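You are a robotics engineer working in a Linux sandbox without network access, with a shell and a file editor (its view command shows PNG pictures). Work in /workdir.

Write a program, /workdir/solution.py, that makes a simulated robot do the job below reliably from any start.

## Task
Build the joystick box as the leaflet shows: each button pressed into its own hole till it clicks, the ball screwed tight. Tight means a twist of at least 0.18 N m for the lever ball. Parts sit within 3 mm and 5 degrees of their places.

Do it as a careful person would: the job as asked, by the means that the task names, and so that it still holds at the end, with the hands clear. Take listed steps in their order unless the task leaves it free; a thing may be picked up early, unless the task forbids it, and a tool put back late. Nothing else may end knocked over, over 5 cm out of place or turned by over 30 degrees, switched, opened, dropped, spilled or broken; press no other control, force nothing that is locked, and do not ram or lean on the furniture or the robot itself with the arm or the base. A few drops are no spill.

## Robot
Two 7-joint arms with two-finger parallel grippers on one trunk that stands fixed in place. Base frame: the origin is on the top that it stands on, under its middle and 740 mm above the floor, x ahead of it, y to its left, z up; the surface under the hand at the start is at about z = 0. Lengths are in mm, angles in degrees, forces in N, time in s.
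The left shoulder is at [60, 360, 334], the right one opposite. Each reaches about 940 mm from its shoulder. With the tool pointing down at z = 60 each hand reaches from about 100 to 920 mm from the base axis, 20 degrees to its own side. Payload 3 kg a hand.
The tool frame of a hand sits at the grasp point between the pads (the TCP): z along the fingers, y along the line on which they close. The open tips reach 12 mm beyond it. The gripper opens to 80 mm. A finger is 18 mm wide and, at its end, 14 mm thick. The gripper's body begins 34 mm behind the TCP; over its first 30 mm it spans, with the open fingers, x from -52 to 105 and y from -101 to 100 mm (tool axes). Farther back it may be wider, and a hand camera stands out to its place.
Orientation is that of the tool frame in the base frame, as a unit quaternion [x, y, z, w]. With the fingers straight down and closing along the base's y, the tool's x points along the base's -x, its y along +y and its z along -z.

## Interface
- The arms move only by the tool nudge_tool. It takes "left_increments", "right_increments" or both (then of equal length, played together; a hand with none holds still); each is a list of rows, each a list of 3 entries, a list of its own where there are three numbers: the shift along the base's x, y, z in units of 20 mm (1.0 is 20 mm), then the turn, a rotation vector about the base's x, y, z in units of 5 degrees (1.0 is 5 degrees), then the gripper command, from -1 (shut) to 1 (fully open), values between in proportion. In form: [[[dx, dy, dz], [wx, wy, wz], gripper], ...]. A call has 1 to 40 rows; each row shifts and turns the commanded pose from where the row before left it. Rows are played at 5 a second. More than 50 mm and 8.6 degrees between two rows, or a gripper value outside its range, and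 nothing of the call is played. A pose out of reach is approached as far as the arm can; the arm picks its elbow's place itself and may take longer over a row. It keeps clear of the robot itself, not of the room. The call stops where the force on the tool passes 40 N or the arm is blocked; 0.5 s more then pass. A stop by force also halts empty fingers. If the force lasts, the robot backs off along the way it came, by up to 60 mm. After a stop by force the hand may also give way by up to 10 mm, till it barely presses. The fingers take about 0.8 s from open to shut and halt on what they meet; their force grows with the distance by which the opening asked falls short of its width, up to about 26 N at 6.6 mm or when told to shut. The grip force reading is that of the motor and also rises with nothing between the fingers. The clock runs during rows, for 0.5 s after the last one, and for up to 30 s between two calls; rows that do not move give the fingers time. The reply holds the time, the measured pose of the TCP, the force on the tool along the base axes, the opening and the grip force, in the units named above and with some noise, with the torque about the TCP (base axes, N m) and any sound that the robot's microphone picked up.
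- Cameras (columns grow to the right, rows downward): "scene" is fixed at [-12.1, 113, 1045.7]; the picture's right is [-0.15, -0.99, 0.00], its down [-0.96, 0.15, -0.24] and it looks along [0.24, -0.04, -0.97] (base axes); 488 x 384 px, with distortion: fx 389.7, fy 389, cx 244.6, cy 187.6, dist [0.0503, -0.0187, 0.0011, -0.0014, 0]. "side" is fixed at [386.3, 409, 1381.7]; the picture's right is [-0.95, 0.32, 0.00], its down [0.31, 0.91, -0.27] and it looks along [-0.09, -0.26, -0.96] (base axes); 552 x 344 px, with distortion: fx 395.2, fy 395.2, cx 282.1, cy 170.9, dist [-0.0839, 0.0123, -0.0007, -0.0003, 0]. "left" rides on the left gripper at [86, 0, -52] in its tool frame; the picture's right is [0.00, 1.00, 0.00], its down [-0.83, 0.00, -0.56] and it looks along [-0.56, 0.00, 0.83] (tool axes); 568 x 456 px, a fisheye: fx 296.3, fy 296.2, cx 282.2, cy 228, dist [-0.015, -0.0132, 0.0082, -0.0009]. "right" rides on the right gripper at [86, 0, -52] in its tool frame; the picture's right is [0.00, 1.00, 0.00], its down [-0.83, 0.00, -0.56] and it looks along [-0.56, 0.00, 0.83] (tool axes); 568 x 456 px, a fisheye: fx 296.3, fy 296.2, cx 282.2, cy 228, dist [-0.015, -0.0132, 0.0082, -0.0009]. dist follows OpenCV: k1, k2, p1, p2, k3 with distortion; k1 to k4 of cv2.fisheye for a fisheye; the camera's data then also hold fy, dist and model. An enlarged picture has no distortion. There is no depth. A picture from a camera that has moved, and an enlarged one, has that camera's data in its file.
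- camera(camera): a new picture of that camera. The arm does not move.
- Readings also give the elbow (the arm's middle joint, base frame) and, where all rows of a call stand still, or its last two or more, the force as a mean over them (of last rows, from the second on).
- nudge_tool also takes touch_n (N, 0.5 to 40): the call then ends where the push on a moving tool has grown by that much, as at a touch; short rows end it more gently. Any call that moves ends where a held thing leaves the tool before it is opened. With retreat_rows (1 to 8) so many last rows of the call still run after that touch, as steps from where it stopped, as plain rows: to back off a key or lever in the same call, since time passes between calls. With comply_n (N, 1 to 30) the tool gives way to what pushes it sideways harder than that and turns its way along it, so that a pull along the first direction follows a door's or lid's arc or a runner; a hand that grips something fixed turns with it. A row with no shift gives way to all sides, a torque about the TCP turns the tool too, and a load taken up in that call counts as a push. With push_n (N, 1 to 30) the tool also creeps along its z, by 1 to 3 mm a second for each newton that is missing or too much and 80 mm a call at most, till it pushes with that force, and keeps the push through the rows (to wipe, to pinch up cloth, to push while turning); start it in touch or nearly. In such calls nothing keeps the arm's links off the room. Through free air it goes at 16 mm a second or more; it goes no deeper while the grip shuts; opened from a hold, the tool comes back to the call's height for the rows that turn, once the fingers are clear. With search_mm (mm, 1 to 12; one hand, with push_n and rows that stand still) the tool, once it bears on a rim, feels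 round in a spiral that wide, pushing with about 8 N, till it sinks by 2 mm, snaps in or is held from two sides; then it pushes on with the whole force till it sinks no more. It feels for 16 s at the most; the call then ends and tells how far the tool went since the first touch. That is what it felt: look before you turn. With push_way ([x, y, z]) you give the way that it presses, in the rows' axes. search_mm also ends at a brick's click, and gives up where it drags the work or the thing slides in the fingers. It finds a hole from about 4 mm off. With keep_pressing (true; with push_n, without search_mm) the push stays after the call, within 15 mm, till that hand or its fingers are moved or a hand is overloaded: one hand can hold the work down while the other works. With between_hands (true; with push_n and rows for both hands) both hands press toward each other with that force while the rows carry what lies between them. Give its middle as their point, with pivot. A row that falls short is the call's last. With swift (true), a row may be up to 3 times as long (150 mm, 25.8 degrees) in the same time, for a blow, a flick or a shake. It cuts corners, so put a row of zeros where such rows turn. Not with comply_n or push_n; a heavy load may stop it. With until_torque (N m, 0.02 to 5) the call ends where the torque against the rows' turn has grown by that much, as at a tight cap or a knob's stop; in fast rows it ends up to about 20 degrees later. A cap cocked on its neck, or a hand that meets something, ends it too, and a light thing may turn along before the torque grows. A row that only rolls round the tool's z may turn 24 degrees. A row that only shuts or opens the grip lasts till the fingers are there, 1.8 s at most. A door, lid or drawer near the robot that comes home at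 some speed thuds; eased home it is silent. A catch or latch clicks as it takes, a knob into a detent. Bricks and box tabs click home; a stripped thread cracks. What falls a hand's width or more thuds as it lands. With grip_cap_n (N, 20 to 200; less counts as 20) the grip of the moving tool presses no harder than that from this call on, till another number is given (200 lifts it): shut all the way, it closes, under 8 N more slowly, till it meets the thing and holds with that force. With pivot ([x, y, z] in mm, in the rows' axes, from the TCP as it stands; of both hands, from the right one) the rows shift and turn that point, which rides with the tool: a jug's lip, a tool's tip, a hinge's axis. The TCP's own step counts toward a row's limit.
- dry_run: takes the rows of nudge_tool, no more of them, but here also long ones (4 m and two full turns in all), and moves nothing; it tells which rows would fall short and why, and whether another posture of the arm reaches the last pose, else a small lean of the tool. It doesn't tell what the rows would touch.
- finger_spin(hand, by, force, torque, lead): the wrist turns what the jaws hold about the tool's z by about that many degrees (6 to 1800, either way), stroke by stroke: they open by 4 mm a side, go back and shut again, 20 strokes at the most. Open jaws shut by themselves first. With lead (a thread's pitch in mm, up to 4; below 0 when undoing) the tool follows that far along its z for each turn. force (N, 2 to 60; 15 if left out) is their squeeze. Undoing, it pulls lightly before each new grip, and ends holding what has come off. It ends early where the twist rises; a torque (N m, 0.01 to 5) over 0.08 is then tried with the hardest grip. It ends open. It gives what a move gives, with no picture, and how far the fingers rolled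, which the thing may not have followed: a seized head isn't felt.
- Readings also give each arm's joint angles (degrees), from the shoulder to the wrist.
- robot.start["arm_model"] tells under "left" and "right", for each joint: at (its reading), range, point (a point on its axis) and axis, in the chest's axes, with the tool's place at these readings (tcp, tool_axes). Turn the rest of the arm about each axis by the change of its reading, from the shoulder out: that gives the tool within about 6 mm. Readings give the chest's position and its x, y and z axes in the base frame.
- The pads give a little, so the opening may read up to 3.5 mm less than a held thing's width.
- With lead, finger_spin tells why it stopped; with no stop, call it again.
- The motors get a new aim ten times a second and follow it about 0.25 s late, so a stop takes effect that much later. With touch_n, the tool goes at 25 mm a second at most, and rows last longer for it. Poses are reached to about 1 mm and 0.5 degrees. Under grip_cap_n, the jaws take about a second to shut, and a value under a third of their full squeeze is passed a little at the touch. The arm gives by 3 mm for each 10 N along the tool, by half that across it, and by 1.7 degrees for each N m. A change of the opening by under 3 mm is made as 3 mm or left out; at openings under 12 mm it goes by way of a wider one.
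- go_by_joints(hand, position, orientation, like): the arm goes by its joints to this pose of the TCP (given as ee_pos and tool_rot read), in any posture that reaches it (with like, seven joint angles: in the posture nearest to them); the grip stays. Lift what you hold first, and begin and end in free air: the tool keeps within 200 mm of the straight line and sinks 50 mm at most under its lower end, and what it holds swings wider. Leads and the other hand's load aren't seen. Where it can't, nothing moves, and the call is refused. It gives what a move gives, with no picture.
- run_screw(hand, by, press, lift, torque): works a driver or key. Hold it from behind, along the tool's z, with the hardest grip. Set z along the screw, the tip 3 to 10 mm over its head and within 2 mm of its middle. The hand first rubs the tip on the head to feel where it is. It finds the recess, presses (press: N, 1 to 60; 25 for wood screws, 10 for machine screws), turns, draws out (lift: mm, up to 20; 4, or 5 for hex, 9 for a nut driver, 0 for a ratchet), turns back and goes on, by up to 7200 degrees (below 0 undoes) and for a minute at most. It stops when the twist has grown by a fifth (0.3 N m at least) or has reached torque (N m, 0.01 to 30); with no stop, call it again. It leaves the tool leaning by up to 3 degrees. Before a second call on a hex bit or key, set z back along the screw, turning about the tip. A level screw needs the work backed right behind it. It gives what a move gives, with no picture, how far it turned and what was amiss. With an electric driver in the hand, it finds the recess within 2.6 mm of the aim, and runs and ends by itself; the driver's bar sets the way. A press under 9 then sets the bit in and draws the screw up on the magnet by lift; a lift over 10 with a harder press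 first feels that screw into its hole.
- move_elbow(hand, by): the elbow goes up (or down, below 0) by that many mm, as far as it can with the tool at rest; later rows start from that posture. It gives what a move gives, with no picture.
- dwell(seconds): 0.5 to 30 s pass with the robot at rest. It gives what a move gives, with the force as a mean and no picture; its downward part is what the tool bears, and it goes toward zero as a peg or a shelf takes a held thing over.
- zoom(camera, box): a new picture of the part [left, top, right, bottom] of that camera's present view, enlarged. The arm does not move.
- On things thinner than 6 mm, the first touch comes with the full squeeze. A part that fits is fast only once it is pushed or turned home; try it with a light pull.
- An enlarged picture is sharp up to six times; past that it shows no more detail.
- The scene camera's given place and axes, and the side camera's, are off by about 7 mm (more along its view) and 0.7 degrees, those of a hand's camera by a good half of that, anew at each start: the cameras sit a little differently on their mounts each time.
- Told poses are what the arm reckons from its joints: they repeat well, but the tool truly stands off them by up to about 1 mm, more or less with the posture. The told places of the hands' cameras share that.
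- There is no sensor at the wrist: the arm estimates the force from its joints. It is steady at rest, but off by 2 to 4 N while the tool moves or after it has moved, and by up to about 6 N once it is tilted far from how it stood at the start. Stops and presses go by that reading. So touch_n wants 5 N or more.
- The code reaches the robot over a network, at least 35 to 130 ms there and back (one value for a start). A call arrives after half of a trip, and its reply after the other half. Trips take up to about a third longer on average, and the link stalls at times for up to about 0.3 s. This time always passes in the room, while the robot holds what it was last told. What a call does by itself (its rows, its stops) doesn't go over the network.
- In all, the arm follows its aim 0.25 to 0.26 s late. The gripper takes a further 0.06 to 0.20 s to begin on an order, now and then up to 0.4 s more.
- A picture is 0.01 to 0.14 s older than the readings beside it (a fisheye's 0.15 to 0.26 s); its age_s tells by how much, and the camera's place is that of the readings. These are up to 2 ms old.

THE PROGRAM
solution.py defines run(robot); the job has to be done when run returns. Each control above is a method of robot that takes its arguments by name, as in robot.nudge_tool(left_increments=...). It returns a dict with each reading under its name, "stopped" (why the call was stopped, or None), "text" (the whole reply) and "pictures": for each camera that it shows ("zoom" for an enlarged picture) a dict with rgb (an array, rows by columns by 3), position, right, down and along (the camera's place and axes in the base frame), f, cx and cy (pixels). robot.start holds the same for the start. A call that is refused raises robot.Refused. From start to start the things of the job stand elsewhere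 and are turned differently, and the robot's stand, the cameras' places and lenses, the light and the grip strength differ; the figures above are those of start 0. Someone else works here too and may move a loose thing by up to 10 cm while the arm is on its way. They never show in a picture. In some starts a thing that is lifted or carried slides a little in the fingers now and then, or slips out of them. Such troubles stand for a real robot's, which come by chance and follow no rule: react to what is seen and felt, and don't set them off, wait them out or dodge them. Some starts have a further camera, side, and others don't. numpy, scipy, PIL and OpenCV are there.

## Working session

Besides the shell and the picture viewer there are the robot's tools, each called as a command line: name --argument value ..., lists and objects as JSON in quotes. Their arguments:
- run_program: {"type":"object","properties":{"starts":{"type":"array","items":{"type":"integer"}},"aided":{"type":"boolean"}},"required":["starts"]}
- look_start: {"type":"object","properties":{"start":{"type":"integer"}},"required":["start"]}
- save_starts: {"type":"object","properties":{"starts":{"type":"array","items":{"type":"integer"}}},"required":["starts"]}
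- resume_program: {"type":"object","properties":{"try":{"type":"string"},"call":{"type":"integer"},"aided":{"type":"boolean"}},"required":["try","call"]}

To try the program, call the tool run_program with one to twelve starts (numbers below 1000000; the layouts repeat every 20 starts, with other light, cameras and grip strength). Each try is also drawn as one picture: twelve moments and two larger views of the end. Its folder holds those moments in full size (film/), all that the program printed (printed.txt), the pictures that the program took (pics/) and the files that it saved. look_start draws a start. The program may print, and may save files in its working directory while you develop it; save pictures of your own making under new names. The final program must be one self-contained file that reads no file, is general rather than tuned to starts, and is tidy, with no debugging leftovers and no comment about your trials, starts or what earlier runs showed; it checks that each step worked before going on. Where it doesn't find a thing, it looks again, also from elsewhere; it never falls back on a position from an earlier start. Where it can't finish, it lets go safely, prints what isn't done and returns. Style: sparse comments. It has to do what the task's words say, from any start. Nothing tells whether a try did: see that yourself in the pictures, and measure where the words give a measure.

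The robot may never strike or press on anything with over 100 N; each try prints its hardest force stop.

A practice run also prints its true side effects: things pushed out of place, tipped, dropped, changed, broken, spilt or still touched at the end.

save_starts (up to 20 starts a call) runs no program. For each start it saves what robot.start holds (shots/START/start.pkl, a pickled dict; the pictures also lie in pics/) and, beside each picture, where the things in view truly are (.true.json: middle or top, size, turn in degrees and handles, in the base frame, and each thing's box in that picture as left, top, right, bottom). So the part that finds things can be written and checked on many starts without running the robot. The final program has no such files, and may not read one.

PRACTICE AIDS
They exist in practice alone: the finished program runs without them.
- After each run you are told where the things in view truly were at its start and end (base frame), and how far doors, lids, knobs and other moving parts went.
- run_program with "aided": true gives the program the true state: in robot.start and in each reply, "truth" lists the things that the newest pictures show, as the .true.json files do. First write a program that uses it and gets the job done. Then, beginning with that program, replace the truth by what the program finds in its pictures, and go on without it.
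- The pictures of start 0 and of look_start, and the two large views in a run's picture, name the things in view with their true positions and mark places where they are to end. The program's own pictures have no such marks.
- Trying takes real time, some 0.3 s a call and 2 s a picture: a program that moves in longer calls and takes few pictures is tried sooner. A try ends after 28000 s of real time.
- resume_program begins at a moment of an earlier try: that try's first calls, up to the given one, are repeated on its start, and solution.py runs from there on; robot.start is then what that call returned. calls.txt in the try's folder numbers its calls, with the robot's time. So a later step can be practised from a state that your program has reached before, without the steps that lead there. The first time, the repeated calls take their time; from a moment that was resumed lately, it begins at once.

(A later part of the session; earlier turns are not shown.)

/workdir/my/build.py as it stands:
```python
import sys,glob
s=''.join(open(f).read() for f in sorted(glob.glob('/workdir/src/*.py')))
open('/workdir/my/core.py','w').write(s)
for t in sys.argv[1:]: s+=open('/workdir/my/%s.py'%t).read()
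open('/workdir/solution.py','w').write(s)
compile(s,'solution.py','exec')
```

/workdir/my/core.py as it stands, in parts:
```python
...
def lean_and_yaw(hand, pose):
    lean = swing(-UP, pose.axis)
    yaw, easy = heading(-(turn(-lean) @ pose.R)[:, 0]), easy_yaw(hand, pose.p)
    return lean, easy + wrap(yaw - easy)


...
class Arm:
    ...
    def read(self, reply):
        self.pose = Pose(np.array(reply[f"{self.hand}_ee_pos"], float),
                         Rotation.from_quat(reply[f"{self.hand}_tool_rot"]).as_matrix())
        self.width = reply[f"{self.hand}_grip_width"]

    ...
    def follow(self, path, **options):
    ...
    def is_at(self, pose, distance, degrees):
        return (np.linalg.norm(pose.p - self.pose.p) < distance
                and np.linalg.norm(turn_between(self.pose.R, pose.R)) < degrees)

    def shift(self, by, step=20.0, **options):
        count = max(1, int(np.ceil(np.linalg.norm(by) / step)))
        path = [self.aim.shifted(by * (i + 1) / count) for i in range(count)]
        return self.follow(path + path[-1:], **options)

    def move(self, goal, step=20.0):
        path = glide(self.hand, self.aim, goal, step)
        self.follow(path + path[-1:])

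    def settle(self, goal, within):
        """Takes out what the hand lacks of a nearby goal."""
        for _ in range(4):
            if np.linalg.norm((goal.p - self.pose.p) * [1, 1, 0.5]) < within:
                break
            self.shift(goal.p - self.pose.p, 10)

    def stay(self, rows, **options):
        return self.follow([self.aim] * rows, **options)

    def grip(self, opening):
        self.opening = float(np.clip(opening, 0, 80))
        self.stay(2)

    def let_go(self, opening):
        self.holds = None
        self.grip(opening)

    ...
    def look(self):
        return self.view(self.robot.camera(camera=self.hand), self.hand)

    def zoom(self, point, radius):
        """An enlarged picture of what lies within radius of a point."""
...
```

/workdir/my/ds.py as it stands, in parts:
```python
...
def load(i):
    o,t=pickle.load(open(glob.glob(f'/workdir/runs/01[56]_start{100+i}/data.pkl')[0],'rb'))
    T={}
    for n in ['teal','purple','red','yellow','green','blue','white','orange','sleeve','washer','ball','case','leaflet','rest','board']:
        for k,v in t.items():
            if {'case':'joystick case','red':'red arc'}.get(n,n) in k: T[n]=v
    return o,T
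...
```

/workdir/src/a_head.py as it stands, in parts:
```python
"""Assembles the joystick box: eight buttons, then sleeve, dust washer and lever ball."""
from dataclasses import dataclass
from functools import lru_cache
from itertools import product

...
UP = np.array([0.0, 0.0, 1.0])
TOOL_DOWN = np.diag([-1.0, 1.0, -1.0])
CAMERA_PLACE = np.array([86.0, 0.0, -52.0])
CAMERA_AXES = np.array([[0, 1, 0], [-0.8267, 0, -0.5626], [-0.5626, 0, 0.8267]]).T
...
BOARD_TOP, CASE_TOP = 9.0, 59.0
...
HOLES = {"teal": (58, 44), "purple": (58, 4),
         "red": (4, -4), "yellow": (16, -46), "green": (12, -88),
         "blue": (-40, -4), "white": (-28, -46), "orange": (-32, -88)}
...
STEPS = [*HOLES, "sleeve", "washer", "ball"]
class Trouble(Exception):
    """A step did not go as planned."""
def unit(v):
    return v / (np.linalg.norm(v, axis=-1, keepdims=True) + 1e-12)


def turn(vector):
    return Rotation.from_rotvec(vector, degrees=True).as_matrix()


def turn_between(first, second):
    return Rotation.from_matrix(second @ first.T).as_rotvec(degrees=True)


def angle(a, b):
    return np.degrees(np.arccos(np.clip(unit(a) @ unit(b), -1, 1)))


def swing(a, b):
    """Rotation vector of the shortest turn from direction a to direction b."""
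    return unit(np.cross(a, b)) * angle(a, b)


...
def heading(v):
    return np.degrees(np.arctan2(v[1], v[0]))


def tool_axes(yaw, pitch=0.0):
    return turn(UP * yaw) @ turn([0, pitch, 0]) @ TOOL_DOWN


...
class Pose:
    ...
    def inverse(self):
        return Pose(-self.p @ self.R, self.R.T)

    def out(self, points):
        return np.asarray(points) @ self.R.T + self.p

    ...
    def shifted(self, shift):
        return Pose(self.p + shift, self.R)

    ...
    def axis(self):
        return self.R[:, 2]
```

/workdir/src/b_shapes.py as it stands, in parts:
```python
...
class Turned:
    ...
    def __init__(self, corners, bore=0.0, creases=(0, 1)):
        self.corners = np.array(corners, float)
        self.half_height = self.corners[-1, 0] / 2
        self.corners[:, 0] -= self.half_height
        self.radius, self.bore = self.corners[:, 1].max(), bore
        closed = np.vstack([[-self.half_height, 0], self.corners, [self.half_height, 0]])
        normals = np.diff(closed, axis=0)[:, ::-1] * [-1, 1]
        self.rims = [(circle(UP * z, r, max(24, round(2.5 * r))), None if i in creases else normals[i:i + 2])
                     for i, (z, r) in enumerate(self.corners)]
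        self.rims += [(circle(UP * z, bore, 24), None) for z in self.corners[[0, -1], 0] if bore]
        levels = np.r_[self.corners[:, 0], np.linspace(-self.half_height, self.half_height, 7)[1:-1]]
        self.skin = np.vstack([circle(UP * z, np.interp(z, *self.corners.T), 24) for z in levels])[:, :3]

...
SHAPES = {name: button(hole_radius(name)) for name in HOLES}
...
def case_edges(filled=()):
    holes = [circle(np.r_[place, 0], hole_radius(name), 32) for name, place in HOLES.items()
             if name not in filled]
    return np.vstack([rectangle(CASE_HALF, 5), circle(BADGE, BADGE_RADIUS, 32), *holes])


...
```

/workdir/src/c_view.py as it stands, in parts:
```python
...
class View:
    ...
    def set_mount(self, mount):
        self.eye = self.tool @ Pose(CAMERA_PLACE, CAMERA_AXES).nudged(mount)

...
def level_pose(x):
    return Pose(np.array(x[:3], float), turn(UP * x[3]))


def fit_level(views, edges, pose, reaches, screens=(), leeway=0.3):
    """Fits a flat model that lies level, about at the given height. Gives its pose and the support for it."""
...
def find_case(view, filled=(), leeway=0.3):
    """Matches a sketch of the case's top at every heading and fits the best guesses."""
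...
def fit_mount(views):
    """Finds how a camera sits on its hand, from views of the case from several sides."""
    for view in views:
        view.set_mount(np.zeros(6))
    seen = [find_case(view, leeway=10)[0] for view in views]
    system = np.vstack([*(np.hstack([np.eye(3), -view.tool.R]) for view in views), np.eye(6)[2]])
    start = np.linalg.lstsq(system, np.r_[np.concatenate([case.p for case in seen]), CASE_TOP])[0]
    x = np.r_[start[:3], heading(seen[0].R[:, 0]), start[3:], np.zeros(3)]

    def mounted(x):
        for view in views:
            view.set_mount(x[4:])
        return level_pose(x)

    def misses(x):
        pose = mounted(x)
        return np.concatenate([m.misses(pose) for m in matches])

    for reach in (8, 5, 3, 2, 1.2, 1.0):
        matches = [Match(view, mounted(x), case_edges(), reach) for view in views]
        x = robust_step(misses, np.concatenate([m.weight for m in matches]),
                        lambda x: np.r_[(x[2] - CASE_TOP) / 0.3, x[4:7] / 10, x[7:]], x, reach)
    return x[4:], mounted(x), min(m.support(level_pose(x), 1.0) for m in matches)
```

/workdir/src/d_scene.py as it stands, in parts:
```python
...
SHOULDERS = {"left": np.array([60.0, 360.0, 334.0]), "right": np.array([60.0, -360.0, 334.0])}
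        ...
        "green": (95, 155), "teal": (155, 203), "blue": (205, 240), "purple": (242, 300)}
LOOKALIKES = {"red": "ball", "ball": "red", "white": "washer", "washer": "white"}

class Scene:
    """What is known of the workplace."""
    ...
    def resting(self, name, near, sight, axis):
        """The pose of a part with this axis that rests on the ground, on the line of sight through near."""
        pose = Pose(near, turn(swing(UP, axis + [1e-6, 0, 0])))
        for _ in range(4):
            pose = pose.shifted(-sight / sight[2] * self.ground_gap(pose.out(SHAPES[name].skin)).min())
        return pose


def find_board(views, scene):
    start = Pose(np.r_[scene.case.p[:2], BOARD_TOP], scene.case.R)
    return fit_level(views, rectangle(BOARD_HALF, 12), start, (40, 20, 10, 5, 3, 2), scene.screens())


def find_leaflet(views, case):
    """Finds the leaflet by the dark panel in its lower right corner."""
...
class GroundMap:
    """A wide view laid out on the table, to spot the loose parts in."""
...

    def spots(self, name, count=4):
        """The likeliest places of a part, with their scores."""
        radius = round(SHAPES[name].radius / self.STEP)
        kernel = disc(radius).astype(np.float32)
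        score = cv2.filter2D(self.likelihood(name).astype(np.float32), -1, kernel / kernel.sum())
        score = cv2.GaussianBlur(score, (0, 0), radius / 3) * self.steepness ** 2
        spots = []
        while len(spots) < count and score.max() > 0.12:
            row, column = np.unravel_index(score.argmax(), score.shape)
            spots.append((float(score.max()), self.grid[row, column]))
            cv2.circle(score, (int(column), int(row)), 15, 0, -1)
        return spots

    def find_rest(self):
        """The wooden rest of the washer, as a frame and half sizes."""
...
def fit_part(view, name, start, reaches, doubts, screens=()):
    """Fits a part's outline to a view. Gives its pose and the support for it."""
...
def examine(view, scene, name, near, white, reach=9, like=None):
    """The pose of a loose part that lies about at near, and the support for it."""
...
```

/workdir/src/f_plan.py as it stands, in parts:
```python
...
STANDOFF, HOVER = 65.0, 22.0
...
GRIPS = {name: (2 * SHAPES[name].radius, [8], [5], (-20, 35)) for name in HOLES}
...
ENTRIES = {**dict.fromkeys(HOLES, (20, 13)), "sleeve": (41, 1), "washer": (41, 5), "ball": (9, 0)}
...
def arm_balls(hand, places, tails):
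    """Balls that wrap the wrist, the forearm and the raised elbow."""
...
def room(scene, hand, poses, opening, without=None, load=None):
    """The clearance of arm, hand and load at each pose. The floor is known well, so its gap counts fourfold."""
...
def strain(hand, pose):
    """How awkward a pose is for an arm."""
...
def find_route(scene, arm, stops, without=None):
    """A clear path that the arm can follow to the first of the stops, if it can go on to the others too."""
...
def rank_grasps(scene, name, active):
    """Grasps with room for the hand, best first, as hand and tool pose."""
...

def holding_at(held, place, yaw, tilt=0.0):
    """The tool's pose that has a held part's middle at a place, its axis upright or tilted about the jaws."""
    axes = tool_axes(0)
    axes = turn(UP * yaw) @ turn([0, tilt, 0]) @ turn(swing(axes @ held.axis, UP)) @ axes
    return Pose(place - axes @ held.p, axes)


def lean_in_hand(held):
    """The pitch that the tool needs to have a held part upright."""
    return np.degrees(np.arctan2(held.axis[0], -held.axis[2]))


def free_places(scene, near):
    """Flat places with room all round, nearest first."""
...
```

```bash
cd /workdir && python3 - <<'E'
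import pickle,glob,numpy as np
for f in sorted(glob.glob('shots/*/start.pkl'))[:30:3]:
    d=pickle.load(open(f,'rb')); print(f,d['left_ee_pos'],d['right_ee_pos'],d['left_tool_rot'],d['right_tool_rot'],list(d['pictures']))
E
cat > src/g_job.py <<'E'


# Viewpoints over the table: place, yaw and pitch of the left and of the right hand.
STATIONS = [((400, 270, 370, 0, 32), (400, -190, 370, 0, 32)),
            ((400, 270, 370, 0, 4), (400, -190, 370, 0, 4)),
            ((420, 380, 380, 50, 20), (420, -300, 380, -50, 20)),
            ((320, 200, 380, -60, 30), (320, -140, 380, 60, 30)),
            ((500, 220, 400, -20, 35), (500, -160, 400, 20, 35))]
PARKING = {"left": Pose(np.array([480.0, 340, 480]), TOOL_DOWN), "right": Pose(np.array([480.0, -340, 480]), TOOL_DOWN)}
SEARCH_ORDER = sorted(STEPS, key=lambda name: (name not in ("ball", "washer"), name == "white"))
PROOF = {**dict.fromkeys(STEPS, 0.42), "sleeve": 0.5, "washer": 0.62, "ball": 0.66}


class Job:
    def __init__(self, robot):
        self.robot, self.scene = robot, Scene()
        self.arms = {hand: Arm(robot, hand) for hand in SHOULDERS}
        self.arm, self.white = self.arms["right"], {}

    # Getting about

    def travel(self, arm, goal):
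        if self.scene.leaflet is None:
            return arm.move(goal, 45)
        path = find_route(self.scene, arm, [goal])
        if path is None:
            raise Trouble(f"the {arm.hand} arm has no clear way")
        arm.follow(path + path[-1:])

    def park(self, arm):
        if not arm.is_at(PARKING[arm.hand], 10, 5):
            self.travel(arm, PARKING[arm.hand])

    def use(self, hand):
        self.arm = self.arms[hand]
        self.park(self.arms["left" if hand == "right" else "right"])

    def go_to_first(self, options, without=None, limit=40):
        """Takes the first option of hand and stops that can be reached, as far as its first stop."""
        for hand, stops in islice(options, limit):
            self.use(hand)
            path = find_route(self.scene, self.arm, stops, without)
            if path:
                self.arm.follow(path + path[-1:])
                return stops
        return None

    # Finding things

    def tour(self):
        for station in STATIONS:
            goals = {hand: Pose(np.array(at[:3], float), tool_axes(*at[3:])) for hand, at in zip(SHOULDERS, station)}
            for arm in sorted(self.arms.values(), key=lambda arm: arm is not self.arm):
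                with suppress(Trouble):
                    self.travel(arm, goals[arm.hand])
            for arm in self.arms.values():
                yield arm, arm.look()

    def set_up(self):
        scene, seen, cases = self.scene, [], []
        for arm in self.arms.values():
            arm.move(Pose(np.r_[arm.pose.p[:2], 400], arm.pose.R), 45)
        for arm, view in self.tour():
            seen.append((arm, view))
            cases.append(find_case(view))
            scene.case, support = max(cases, key=lambda fit: fit[1])
            if len(seen) >= 4 and support > 0.6 and self.map_furniture([view for _, view in seen]):
                break
        else:
            raise Trouble("the case, its board and the leaflet were not all found")
        for hand in self.arms:
            self.calibrate(hand)
        for arm, view in seen:
            view.set_mount(arm.mount)
        self.map_furniture([view for _, view in seen])

    def map_furniture(self, views):
        board, on_board = find_board(views, self.scene)
        leaflet, on_leaflet = find_leaflet(views[2:], self.scene.case)
        if min(on_board, on_leaflet) > 0.3:
            self.scene.board, self.scene.leaflet = board, leaflet
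        return self.scene.leaflet is not None

    def calibrate(self, hand):
        self.use(hand)
        arm, views = self.arm, []
        side, middle = (1 if hand == "left" else -1), self.scene.case.out([-10, 0, 0])
        for yaw, pitch in ((55, 5), (0, 32), (-85, 5), (-40, 15), (20, 0)):
            eye = Pose(np.zeros(3), tool_axes(side * yaw, pitch)) @ Pose(CAMERA_PLACE, CAMERA_AXES)
            with suppress(Trouble):
                self.travel(arm, Pose(middle - eye.out(unit(np.array([0, -0.15, 1])) * 215), tool_axes(side * yaw, pitch)))
                arm.stay(2)
                views.append(arm.zoom(middle, 115))
            if len(views) >= 3:
                mount, case, supports = fit_mount(views)
                if np.sort(supports)[-3] > 0.7:
                    arm.mount, self.scene.case = mount, case
                    return
        raise Trouble(f"the {hand} camera could not be calibrated on the case")

    def survey(self, wanted):
        """Finds anew where the loose parts lie."""
        scene, found, rest = self.scene, {}, None
        for count, (arm, view) in enumerate(self.tour()):
            ground = GroundMap(view, scene)
            self.white.setdefault(arm.hand, ground.white)
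            rest = rest or ground.find_rest()
            scene.rest = rest or scene.rest
            missing = [name for name in SEARCH_ORDER if name not in (*found, *scene.fitted)]
            for name in missing:
                for spot in ground.spots(name, 0.68 if count < 4 else 0.5):
                    if name not in found and all(np.linalg.norm(spot - part.p) > 24 for part in found.values()):
                        part = self.identify(arm, arm.zoom(spot, 45), name, spot)
                        found.update({name: part} if part else {})
            if set(missing) <= set(found) or (count >= 5 and wanted in found):
                break
        scene.loose = found
        if wanted not in found:
            raise Trouble(f"the {wanted} part was not found")

    def identify(self, arm, view, name, near):
        reach = 17 if name == "white" else 9
        part, support = examine(view, self.scene, name, near, self.white[arm.hand], reach)
        if support < PROOF[name]:
            return None
        rival = LOOKALIKES.get(name)
        if rival and examine(view, self.scene, rival, near, self.white[arm.hand], reach)[1] > PROOF[rival]:
            return None
        return part

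    def refit_case(self, view):
        scene, arm = self.scene, self.arm
        filled = [name for name in scene.fitted if name in HOLES]
        bodies = {name: Pose(scene.seat(name), np.eye(3)) for name in filled}
        bodies.update({arm.holds: view.tool @ arm.held} if arm.holds else {})
        screens = [(pose, -SHAPES[name].half_size, SHAPES[name].half_size) for name, pose in bodies.items()]
        start = Pose(np.r_[scene.case.p[:2], CASE_TOP], scene.case.R)
        case, support = fit_level([view], case_edges(filled), start, (6, 4, 2, 1.2, 1), screens, leeway=1)
        if support < 0.45:
            raise Trouble("the case is not where it was")
        scene.case = case

    def measure_held(self, view):
        arm, before = self.arm, self.arm.held

        def doubts(pose):
            held = view.tool.inverse() @ pose
            return np.r_[(held.p - before.p) / [4, 0.7, 1.5], (held.axis - before.axis) / [0.03, 0.01, 0.03]]

        pose, support = fit_part(view, arm.holds, view.tool @ before, (3, 2, 1.5, 1, 0.7), doubts)
        arm.held = view.tool.inverse() @ pose
        return support

    def height_over_seat(self, name):
        """How far above its seat a part is seen on the case, or None if it is not there."""
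        seat = self.scene.seat(name)
        view = self.arm.zoom(seat + UP * 8, 40)

        def doubts(pose):
            return np.r_[(pose.p - seat)[:2] / 0.7, pose.axis[:2] / 0.03]

        starts = [Pose(seat + UP * rise, np.eye(3)) for rise in range(0, ENTRIES[name][0], 4)]
        fits = [fit_part(view, name, start, (2.5, 1.5, 1, 0.7), doubts, self.scene.screens()) for start in starts]
        pose, support = max(fits, key=lambda fit: fit[1])
        return pose.p[2] - seat[2] if support > 0.4 and np.linalg.norm((pose.p - seat)[:2]) < 3 else None

    # Handling parts

    def approach(self, name):
        """Brings an open hand before a part and looks at it closely. Gives the pose for the grasp."""
        scene, opening = self.scene, GRIPS[name][0] + 12
        for _ in range(3):
            for arm in self.arms.values():
                arm.opening = opening
            ranked = rank_grasps(scene, name, self.arm.hand)
            options = ((hand, [backed(tool, STANDOFF), tool]) for hand, tool in ranked
                       if room(scene, hand, [backed(tool, by) for by in (12, 25, 45, STANDOFF)], opening, name).min() > 1.5)
            stops = self.go_to_first(options)
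            if stops is None:
                raise Trouble(f"the {name} part cannot be reached")
            arm, expected = self.arm, scene.loose.pop(name)
            view = arm.zoom(expected.p, 42)
            part, support = examine(view, scene, name, expected.p, self.white[arm.hand], like=expected)
            if support < PROOF[name] + 0.08:
                part = self.identify(arm, view, name, expected.p)
            if part is None:
                raise Trouble(f"the {name} part is no longer where it was seen")
            scene.loose[name] = part
            twist = swing(expected.axis, part.axis)
            tool = Pose(part.p, turn(twist)) @ stops[-1].shifted(-expected.p)
            if np.linalg.norm(twist) < 10 and room(scene, arm.hand, [tool], opening, name)[0] > 1:
                return tool
        raise Trouble(f"the {name} part does not lie still")

    def pick(self, name):
        tool = self.approach(name)
        arm, part = self.arm, self.scene.loose.pop(name)
        arm.move(backed(tool, 25))
        touched = arm.shift(tool.p - arm.aim.p, 5, touch_n=10)["stopped"]
        if not touched:
            arm.settle(tool, 1.0)
            arm.grip(0)
        if touched or abs(arm.width + 1 - GRIPS[name][0]) > 2.5:
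            arm.grip(GRIPS[name][0] + 12)
            arm.move(backed(tool, STANDOFF))
            raise Trouble(f"the {name} part was not gripped")
        held = arm.pose.inverse() @ part
        arm.holds, arm.held = name, Pose(held.p * [1, 0, 1], turn(swing(held.axis, held.axis * [1, 0, 1])) @ held.R)
        if name == "sleeve" and arm.held.axis[2] > 0:
            arm.held = Pose(arm.held.p, arm.held.R @ turn([180, 0, 0]))
        arm.move(backed(arm.aim, STANDOFF), 15)

    def set_down(self):
        """Stands the held part on a free place, or lays it there if the hand cannot lean that far."""
        arm, scene = self.arm, self.scene
        name, lean = arm.holds, lean_in_hand(arm.held)
        opening = GRIPS[name][0] + 12
        lying = {"sleeve": [90], "washer": [], "ball": []}.get(name, [83])

        def options():
            for tilt in [0, 7, 14, 20][:4 if name in HOLES else 2] + lying:
                for place in free_places(scene, arm.pose.p)[:3]:
                    tools = [holding_at(arm.held, place, yaw, -np.sign(lean) * tilt) for yaw in range(0, 360, 20)]
                    rise = place[2] - (tools[0] @ arm.held).out(SHAPES[name].skin)[:, 2].min()
                    tools = [tool.shifted(UP * rise) for tool in tools]
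                    costs = [strain(arm.hand, tool) + np.linalg.norm(turn_between(arm.aim.R, tool.R)) / 90
                             + (max(0, 15 - gap) if gap > 5 else np.inf)
                             for tool, gap in zip(tools, room(scene, arm.hand, tools, opening))]
                    for i in np.argsort(costs)[:3]:
                        if np.isfinite(costs[i]):
                            yield arm.hand, [tools[i].shifted(UP * 50), tools[i]]

        stops = self.go_to_first(options())
        if stops is None:
            raise Trouble(f"there is no place to put the {name} part down")
        arm.move(stops[-1].shifted(UP * 8))
        arm.shift(-UP * 8.5, 3, touch_n=6)
        part = arm.pose @ arm.held
        arm.let_go(opening)
        arm.move(backed(arm.aim, STANDOFF))
        scene.loose[name] = scene.resting(name, part.p, -UP, UP if part.axis[2] > 0.8 else part.axis)

    def bring_over_seat(self, name):
        """Gives the height over the seat at which the part can be let go, or None if the grasp does not suit."""
        arm, scene = self.arm, self.scene
        (least, most), (entry, release) = GRIPS[name][3], ENTRIES[name]
        if not least - 4 <= lean_in_hand(arm.held) <= most + 4:
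            return None
        ranked = []
        for rise in (release, 12, 22) if name == "sleeve" else (release,):
            tools = [holding_at(arm.held, scene.seat(name) + UP * rise, yaw) for yaw in range(0, 360, 15)]
            for tool, gap in zip(tools, room(scene, arm.hand, tools, GRIPS[name][0] + 8)):
                cost = (strain(arm.hand, tool) + np.linalg.norm(turn_between(arm.aim.R, tool.R)) / 150
                        + rise / 5 + 0.5 * max(0, 8 - gap))
                ranked += [(cost, [tool.shifted(UP * (entry + HOVER - rise)), tool])] * bool(gap > 0.5 and cost < np.inf)
        stops = self.go_to_first((arm.hand, stops) for _, stops in sorted(ranked, key=lambda option: option[0]))
        return stops and (stops[-1] @ arm.held).p[2] - scene.seat(name)[2]

    def lower_in(self, name, release):
        """Lowers the held part into its hole or over the shaft, feeling for the way if it catches."""
        arm, scene, entry = self.arm, self.scene, ENTRIES[name][0]
        inside = {"sleeve": 25, "washer": 28, "ball": 6.5}.get(name, 16.5)
        for _ in range(3):
            view = arm.zoom(arm.pose.out([0, 0, 70]), 200)
            self.measure_held(view)
            self.refit_case(view)
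            seat, part = scene.seat(name), arm.aim @ arm.held
            axes = turn(swing(part.axis, UP)) @ arm.aim.R
            above = Pose(seat + UP * (entry + 3) - axes @ arm.held.p, axes)
            arm.move(above, 10)
            arm.settle(above, 0.4)

            def height():
                return (arm.pose @ arm.held).p[2] - seat[2]

            arm.shift(-UP * (entry + 3 - release), 4, touch_n=7)
            if height() > inside:
                arm.stay(3, push_n=9, search_mm=4, push_way=[0, 0, -1])
            if height() <= inside:
                return
            arm.move(above.shifted(UP * (HOVER - 3)))
        raise Trouble(f"the {name} part does not go in")

    def leave_seat(self, name):
        self.arm.let_go(GRIPS[name][0] + 8)
        self.arm.shift(UP * 55)

    def press_home(self, name):
        arm, scene = self.arm, self.scene
        arm.grip(0)
        top = scene.seat(name) + UP * (15 + 12)
        yaws = sorted(range(0, 360, 15), key=lambda yaw: np.linalg.norm(turn_between(arm.aim.R, tool_axes(yaw))))
        tools = [Pose(top, tool_axes(yaw)) for yaw in yaws]
        options = ((arm.hand, [tool.shifted(UP * 25), tool]) for tool, gap in zip(tools, room(scene, arm.hand, tools, 0))
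                   if gap > 3 and strain(arm.hand, tool) < np.inf)
        if self.go_to_first(options) is None:
            raise Trouble(f"the {name} button cannot be pressed")
        replies = [arm.shift(-UP * 28, 5, touch_n=6), arm.stay(6, push_n=30)]
        for _ in range(2):
            if not any(reply.get("heard") for reply in replies):
                replies.append(arm.shift(-UP * 1.5, 0.5, touch_n=12))
        arm.shift(UP * 50)
        if not any(reply.get("heard") for reply in replies):
            raise Trouble(f"the {name} button did not click")

    def screw_tight(self):
        arm = self.arm
        arm.holds = None
        for _ in range(4):
            reply = self.robot.finger_spin(hand=arm.hand, by=1800, force=15, torque=0.25, lead=1.0)
            arm.read(reply)
            arm.aim, arm.opening = arm.pose, arm.width
            if "twist" in (reply["stopped"] or ""):
                return
        raise Trouble("the ball does not get tight")

    def fit(self, name):
        if name not in self.scene.loose:
            self.survey(name)
        self.pick(name)
        release = self.bring_over_seat(name)
        if release is None:
            return self.set_down()
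        self.lower_in(name, release)
        if name == "ball":
            self.screw_tight()
        self.leave_seat(name)
        height = self.height_over_seat(name)
        if height is None:
            raise Trouble(f"the {name} part is not in its place")
        if name in HOLES:
            self.press_home(name)
        self.scene.fitted.append(name)

    def work(self):
        self.set_up()
        for name in STEPS:
            for _ in range(7):
                try:
                    self.fit(name)
                except Trouble as trouble:
                    print(trouble)
                    if self.arm.holds:
                        self.set_down()
                if name in self.scene.fitted:
                    break
            else:
                raise Trouble(f"gave up on the {name} part")


def run(robot):
    job = Job(robot)
    try:
        job.work()
    except (Trouble, robot.Refused) as trouble:
        print(trouble)
        print("not done:", ", ".join(name for name in STEPS if name not in job.scene.fitted))
    for arm in sorted(job.arms.values(), key=lambda arm: arm is not job.arm):
        with suppress(Trouble, robot.Refused):
            job.park(arm)
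E
python3 - <<'E'
import re
def sub(f,a,b):
    s=open(f).read(); assert a in s,(f,a); open(f,'w').write(s.replace(a,b))
sub('src/a_head.py','from dataclasses','from contextlib import suppress\nfrom dataclasses')
sub('src/a_head.py','import product','import islice, product')
sub('src/b_shapes.py','''        closed = np''','''        self.half_size = np.array([self.radius, self.radius, self.half_height])
        closed = np''')
sub('src/c_view.py','min(m.support(level_pose(x), 1.0) for m in matches)','[m.support(level_pose(x), 1.0) for m in matches]')
sub('src/d_scene.py','''{"red": "ball", "ball": "red", "white": "washer", "washer": "white"}''','''{"red": "ball", "white": "washer"}''')
sub('src/d_scene.py','''    def spots(self, name, count=4):
        """The likeliest places of a part, with their scores."""''','''    def spots(self, name, steepness):
        """The likeliest places of a part among those seen at least that steeply."""''')
sub('src/d_scene.py','''len(spots) < count and score.max() > 0.12:''','''len(spots) < 4 and score.max() > (0.25 if name in ("white", "washer") else 0.12):''')
sub('src/d_scene.py','''            spots.append((float(score.max()), self.grid[row, column]))
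''','''            spots.append((self.steepness[row, column], self.grid[row, column]))
''')
sub('src/d_scene.py','''        return spots
''','''        return [spot for seen, spot in spots if seen >= steepness]
''')
sub('src/f_plan.py','def holding_at(','''def backed(tool, by):
    return tool.shifted(-by * tool.axis)


def holding_at(''')
E
cat > my/log.py <<'E'


# ---------------- development only ----------------
import pickle, time, traceback
np.set_printoptions(precision=1, suppress=True, linewidth=200)
class Rec:
    def __init__(s, robot):
        s._r = robot; s.start = robot.start; s.Refused = robot.Refused; s.last = robot.start; s.n = 0; s.truth = {}; s.pics = []
        s._t(robot.start)
    def _t(s, r):
        for t in r.get('truth') or []: s.truth[t['name']] = t
    def __getattr__(s, k):
        f = getattr(s._r, k)
        def g(**kw):
            r = f(**kw); s.n += 1; s._t(r)
            if 'left_ee_pos' in r: s.last = r
            o = {a: b for a, b in kw.items() if 'increments' not in a}
            if k == 'dry_run' and 'short' in r['text']: L('    dry', r['text'][:150])
            if k in ('nudge_tool', 'finger_spin') and (o or r['stopped'] or r.get('heard')):
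                h = kw.get('hand') or [a for a in kw if 'incr' in a][0].split('_')[0]
                L('    ', k, o, r[h + '_ee_pos'], 'F', r[h + '_force'], 'w', r[h + '_grip_width'], r.get('heard'), (r['stopped'] or '')[:100].replace('the force on the tool changed by as much as was asked', 'TOUCH')[:80], [v for a, v in r.items() if 'went since' in a or 'rolled' in a])
            return r
        return g
    def T(s, n):
        n = {'case': 'joystick case', 'red': 'red arc'}.get(n, n)
        for k, t in s.truth.items():
            if n in k: return t
def L(*a): print(f"[{RB.n} {RB.last['clock']:.0f}]", *a)
def TR(n):
    t = RB.T(n); return (np.array(t['centre']), t['tilt']) if t else (np.full(3, np.nan), None)
def wrapf(owner, name, after):
    f = owner[name] if isinstance(owner, dict) else getattr(owner, name)
    def g(*a, **k):
        r = f(*a, **k); after(r, *a, **k); return r
    owner.__setitem__(name, g) if isinstance(owner, dict) else setattr(owner, name, g)
G = globals(); DUMP = []
def keep(kind, view, **k):
    v = dict(view.__dict__); v.pop('light'); v['rgb'] = cv2.imencode('.png', v['rgb'])[1]
    v['tool'] = (view.tool.p, view.tool.R); v['eye'] = (view.eye.p, view.eye.R); v['screens'] = [(a, b) for _, a, b in view.screens]
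    sc = JB.scene; P = lambda p: p and (p.p, p.R)
    DUMP.append(dict(kind=kind, n=RB.n, view=v, case=P(sc.case), board=P(sc.board), leaflet=P(sc.leaflet), fitted=list(sc.fitted), white=JB.white, hand=JB.arm.hand,
                     truth={n: TR(n) for n in STEPS + ['case']}, **{a: P(b) if isinstance(b, Pose) else b for a, b in k.items()}))
def _ex(r, view, scene, name, near, white, reach=9, like=None):
    L('  examine', name, 'like' if like else '', r[0].p, f'tilt {angle(r[0].axis, UP):.0f} sup {r[1]:.2f} err', r[0].p - TR(name)[0], TR(name)[1])
    if like: keep('close', view, name=name, like=like, pose=r[0])
wrapf(G, 'examine', _ex)
FITS = []
wrapf(G, 'fit_part', lambda r, view, *a, **k: FITS.append((r, view)))
wrapf(G, 'fit_level', lambda r, *a, **k: FITS.append((r, None)))
wrapf(G, 'fit_mount', lambda r, v: L('mount', r[0], r[1].p - TR('case')[0], np.round(np.array(r[2]) * 100)))
wrapf(Job, 'map_furniture', lambda r, j, v: L('furniture', [round(f[0][1], 2) for f in FITS[-2:]], j.scene.board and j.scene.board.p, j.scene.leaflet and j.scene.leaflet.p))
wrapf(Job, 'refit_case', lambda r, j, v: L('  case', j.scene.case.p, f'{heading(j.scene.case.R[:, 0]):.1f} sup {FITS[-1][0][1]:.2f} err', (j.scene.case.p - TR('case')[0])[:2]))
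_mh = Job.measure_held
def mh(j, v):
    b = j.arm.held; r = _mh(j, v); a = j.arm; p = v.tool @ a.held
    L('  held', b.p, '->', a.held.p, f'lean {lean_in_hand(b):.1f} -> {lean_in_hand(a.held):.1f} sup {r:.2f} err', p.p - TR(a.holds)[0], f'tilt {angle(p.axis, UP):.1f}', TR(a.holds)[1])
    keep('held', v, name=a.holds, before=b, pose=a.held); return r
Job.measure_held = mh
def _hs(r, j, n):
    L('  over seat', r, f'{max(f[0][1] for f in FITS[-3:]):.2f} true', TR(n)[0] - j.scene.seat(n), TR(n)[1]); keep('seat', FITS[-1][1], name=n)
wrapf(Job, 'height_over_seat', _hs)
wrapf(Job, 'pick', lambda r, j, n: L('PICKED', n, j.arm.hand, f'w {j.arm.width} lean {lean_in_hand(j.arm.held):.0f} yaw {lean_and_yaw(j.arm.hand, j.arm.aim)[1]:.0f}'))
wrapf(Job, 'set_down', lambda r, j: L('SET DOWN', j.arm.pose.p))
wrapf(Arm, 'settle', lambda r, a, goal, w: L('    settled', a.pose.p - goal.p, 'aim', a.aim.p - goal.p, 'rot', turn_between(goal.R, a.pose.R)))
def _fo(r, a, path, **k):
    c, _ = arm_balls(a.hand, a.pose.p[None], -a.pose.axis[None]); e = np.array(RB.last[a.hand + '_elbow']) - c[0, -1]
    if np.linalg.norm(e) > 60 and len(path) > 8: L('    elbow off', a.hand, e)
    if not k and not a.is_at(path[-1], 3, 2): L('    short', a.hand, a.pose.p - path[-1].p, turn_between(path[-1].R, a.pose.R))
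wrapf(Arm, 'follow', _fo)
_ji = Job.__init__
def ji(j, r):
    global JB; JB = j; _ji(j, r)
Job.__init__ = ji
_run = run
def run(robot):
    global RB; RB = Rec(robot)
    try: _run(RB)
    except Exception: print(traceback.format_exc())
    L('END', JB.scene.fitted); pickle.dump(DUMP, open('dump.pkl', 'wb'))
E
python3 my/build.py log
```

```text
shots/0/start.pkl [479.7, 289.0, 288.8] [607.2, -66.8, 302.0] [-0.001, 1.0, 0.0, 0.0] [0.0, 1.0, 0.0, 0.0] ['scene', 'right', 'left', 'side']
shots/1014/start.pkl [586.3, 333.9, 330.4] [565.1, -206.8, 285.4] [0.0, 1.0, 0.0, 0.0] [0.0, 1.0, 0.0, 0.0] ['scene', 'right', 'left', 'side']
shots/12/start.pkl [631.5, 272.6, 328.8] [589.6, -218.5, 304.0] [0.0, 1.0, 0.0, 0.0] [0.0, 1.0, 0.0, 0.0] ['scene', 'right', 'left', 'side']
shots/14/start.pkl [493.8, 229.8, 272.9] [510.1, -258.4, 362.2] [0.0, 1.0, 0.0, -0.002] [0.0, 1.0, 0.0, 0.0] ['scene', 'right', 'left', 'side']
shots/16/start.pkl [459.8, 320.3, 338.9] [493.5, -175.9, 350.4] [0.001, 1.0, 0.0, 0.0] [0.001, 1.0, 0.0, 0.0] ['scene', 'right', 'left', 'side']
shots/19/start.pkl [571.9, 209.3, 307.3] [542.3, -257.3, 353.3] [0.0, 1.0, 0.0, 0.0] [0.001, 1.0, 0.001, -0.001] ['scene', 'right', 'left', 'side']
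shots/4/start.pkl [598.0, 305.1, 358.1] [637.3, -214.8, 284.1] [0.002, 1.0, 0.001, 0.001] [0.001, 1.0, 0.0, 0.0] ['scene', 'right', 'left', 'side']
shots/5015/start.pkl [604.5, 258.0, 330.4] [652.8, -242.9, 272.7] [0.001, 1.0, 0.0, 0.001] [0.0, 1.0, 0.0, 0.0] ['scene', 'right', 'left', 'side']
shots/7/start.pkl [477.3, 214.5, 282.9] [518.4, -211.1, 262.8] [0.001, 1.0, 0.0, 0.0] [0.0, 1.0, 0.0, 0.0] ['scene', 'right', 'left', 'side']
shots/82/start.pkl [521.0, 371.0, 369.2] [592.4, -153.6, 299.1] [0.0, 1.0, 0.0, 0.001] [0.0, 1.0, 0.001, 0.0] ['scene', 'right', 'left', 'side']
```

run_program --starts '[3]' --aided true

```text
start 3: the program ran to its end; ended at 629 s after 372 calls; force stops 3, the hardest at 57 N; side effects: none; picture: runs/017_start3/film.png
truly, at the start (base frame, mm): shaft sleeve middle [505.0, 216.0, 25.0], turned 128.0 degrees; dust washer middle [325.0, 311.0, 22.0], turned 90.0 degrees; large red arcade button middle [198.0, -265.0, 15.0], turned -46.0 degrees; large yellow arcade button middle [402.0, -281.0, 24.0], turned 164.0 degrees; large green arcade button middle [176.0, -37.0, 15.0], turned -112.0 degrees; large blue arcade button middle [331.0, -175.0, 24.0], turned 1.0 degrees; large white arcade button middle [116.0, -164.0, 15.0], turned 163.0 degrees; large orange arcade button middle [332.0, -339.0, 15.0], turned 44.0 degrees; small teal arcade button middle [492.0, -244.0, 24.0], turned -8.0 degrees; small purple arcade button middle [520.0, -6.0, 24.0], turned -116.0 degrees; lever ball middle [383.0, 389.0, 26.0], turned -13.0 degrees; joystick box leaflet middle [650.0, 85.0, 133.0], turned -90.0 degrees; joystick case middle [385.0, 85.0, 55.0], turned -90.0 degrees; grey project board middle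 [375.0, 85.0, 5.0], turned -90.0 degrees
truly, at the end (base frame, mm): shaft sleeve middle [373.0, 174.0, 75.0], turned 66.0 degrees; dust washer middle [373.0, 174.0, 60.0], turned 104.0 degrees; large red arcade button middle [389.0, 83.0, 54.0], turned -8.0 degrees; large yellow arcade button middle [401.0, 41.0, 54.0], turned -175.0 degrees; large green arcade button middle [397.0, -1.0, 54.0], turned -116.0 degrees; large blue arcade button middle [345.0, 82.0, 54.0], turned -40.0 degrees; large white arcade button middle [357.0, 41.0, 54.0], turned -93.0 degrees; large orange arcade button middle [353.0, -1.0, 54.0], turned 29.0 degrees; small teal arcade button middle [443.0, 131.0, 54.0], turned -1.0 degrees; small purple arcade button middle [443.0, 91.0, 54.0], turned -54.0 degrees; lever ball middle [373.0, 175.0, 107.0], turned -77.0 degrees
2 -0.3] rot [-0.   0.3 -0.2]
[338 461]     elbow off right [ 97.  -41.7 -34.9]
[338 461] PICKED washer right w 37.0 lean 0 yaw 61
[340 464]     elbow off right [112.8 -69.  -37.1]
[341 464]   held [ 0.1  0.  10.9] -> [-0.2 -0.1 10.9] lean 0.2 -> 0.1 sup 0.62 err [ 0.6  0.2 -0.2] tilt 0.3 0
[341 464]   case [385.9  84.9  58.9] 0.3 sup 0.90 err [-0.1 -0.1]
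[344 468]     settled [0.  0.1 0.2] aim [1.  0.6 0.6] rot [-0.1 -0.  -0.3]
[345 469]      nudge_tool {'touch_n': 7} [373.7, 172.7, 102.7] F [-2.2, -0.4, 1.7] w 37.0 None stopped in row 5 (right hand): TOUCH; the commanded  []
[345 469]     elbow off right [113.5 -72.7 -37.1]
[346 474]      nudge_tool {'push_n': 9, 'search_mm': 4, 'push_way': [0, 0, -1]} [374.1, 174.3, 71.3] F [-1.7, 1.2, -0.6] w 37.0 None stopped in row 3 (right hand): it sank and bears again, or is held from two side [[0.2, 1.1, -31.2]]
[349 477]   over seat 1.4754209736353587 0.16 true [0.6 1.2 0.1] 0
[351 482]     elbow off right [  5.3  88.7 -10.4]
[354 485]   examine ball like [383.7 388.7  25.6] tilt 0 sup 0.90 err [ 0.7 -0.3 -0.4] 0
[356 489]      nudge_tool {'touch_n': 10} [384.1, 388.0, 25.1] F [0.3, -1.4, 3.4] w 47.0 None  []
[356 489]     settled [ 0.4 -0.7  0.5] aim [0. 0. 0.] rot [-0.2 -0.3 -0.2]
[358 493] PICKED ball left w 33.5 lean -0 yaw -15
[361 496]   held [ 0.6  0.  -0.4] -> [ 0.6 -0.6 -0.7] lean -0.3 -> -0.3 sup 0.69 err [ 0.5 -0.4  0.1] tilt 0.4 0
[361 496]   case [385.6  84.6  59.3] -0.3 sup 0.81 err [-0.4 -0.4]
[363 499]     settled [ 0.3 -0.1 -0.3] aim [-0.3  1.3 -0.5] rot [-0.3 -0.3 -0.2]
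[364 500]      nudge_tool {'touch_n': 7} [374.7, 172.9, 114.6] F [-3.1, 0.5, -0.5] w 33.8 None stopped in row 3 (left hand): TOUCH; the commanded p []
[365 510]      nudge_tool {'push_n': 9, 'search_mm': 4, 'push_way': [0, 0, -1]} [373.9, 172.9, 111.2] F [-0.9, 0.4, 1.8] w 33.5 None stopped in row 3 (left hand): it sank and bears again, or is held from two sides [[-1.0, 0.4, -0.8]]
[366 575]      finger_spin {'hand': 'left', 'by': 1800, 'force': 15, 'torque': 0.25, 'lead': 1.0} [372.9, 174.4, 108.3] F [-0.7, 0.9, 1.7] w 51.3 None  [1050.0]
[367 623]      finger_spin {'hand': 'left', 'by': 1800, 'force': 15, 'torque': 0.25, 'lead': 1.0} [373.0, 174.4, 105.8] F [-2.0, -1.0, 1.8] w 51.3 None the twist at the wrist rose to the torque asked for [415.0]
[370 625]   over seat -0.5466923945046602 0.81 true [-1.   2.3 -0.8] 0
[372 629] END ['teal', 'purple', 'red', 'yellow', 'green', 'blue', 'white', 'orange', 'sleeve', 'washer', 'ball']
```

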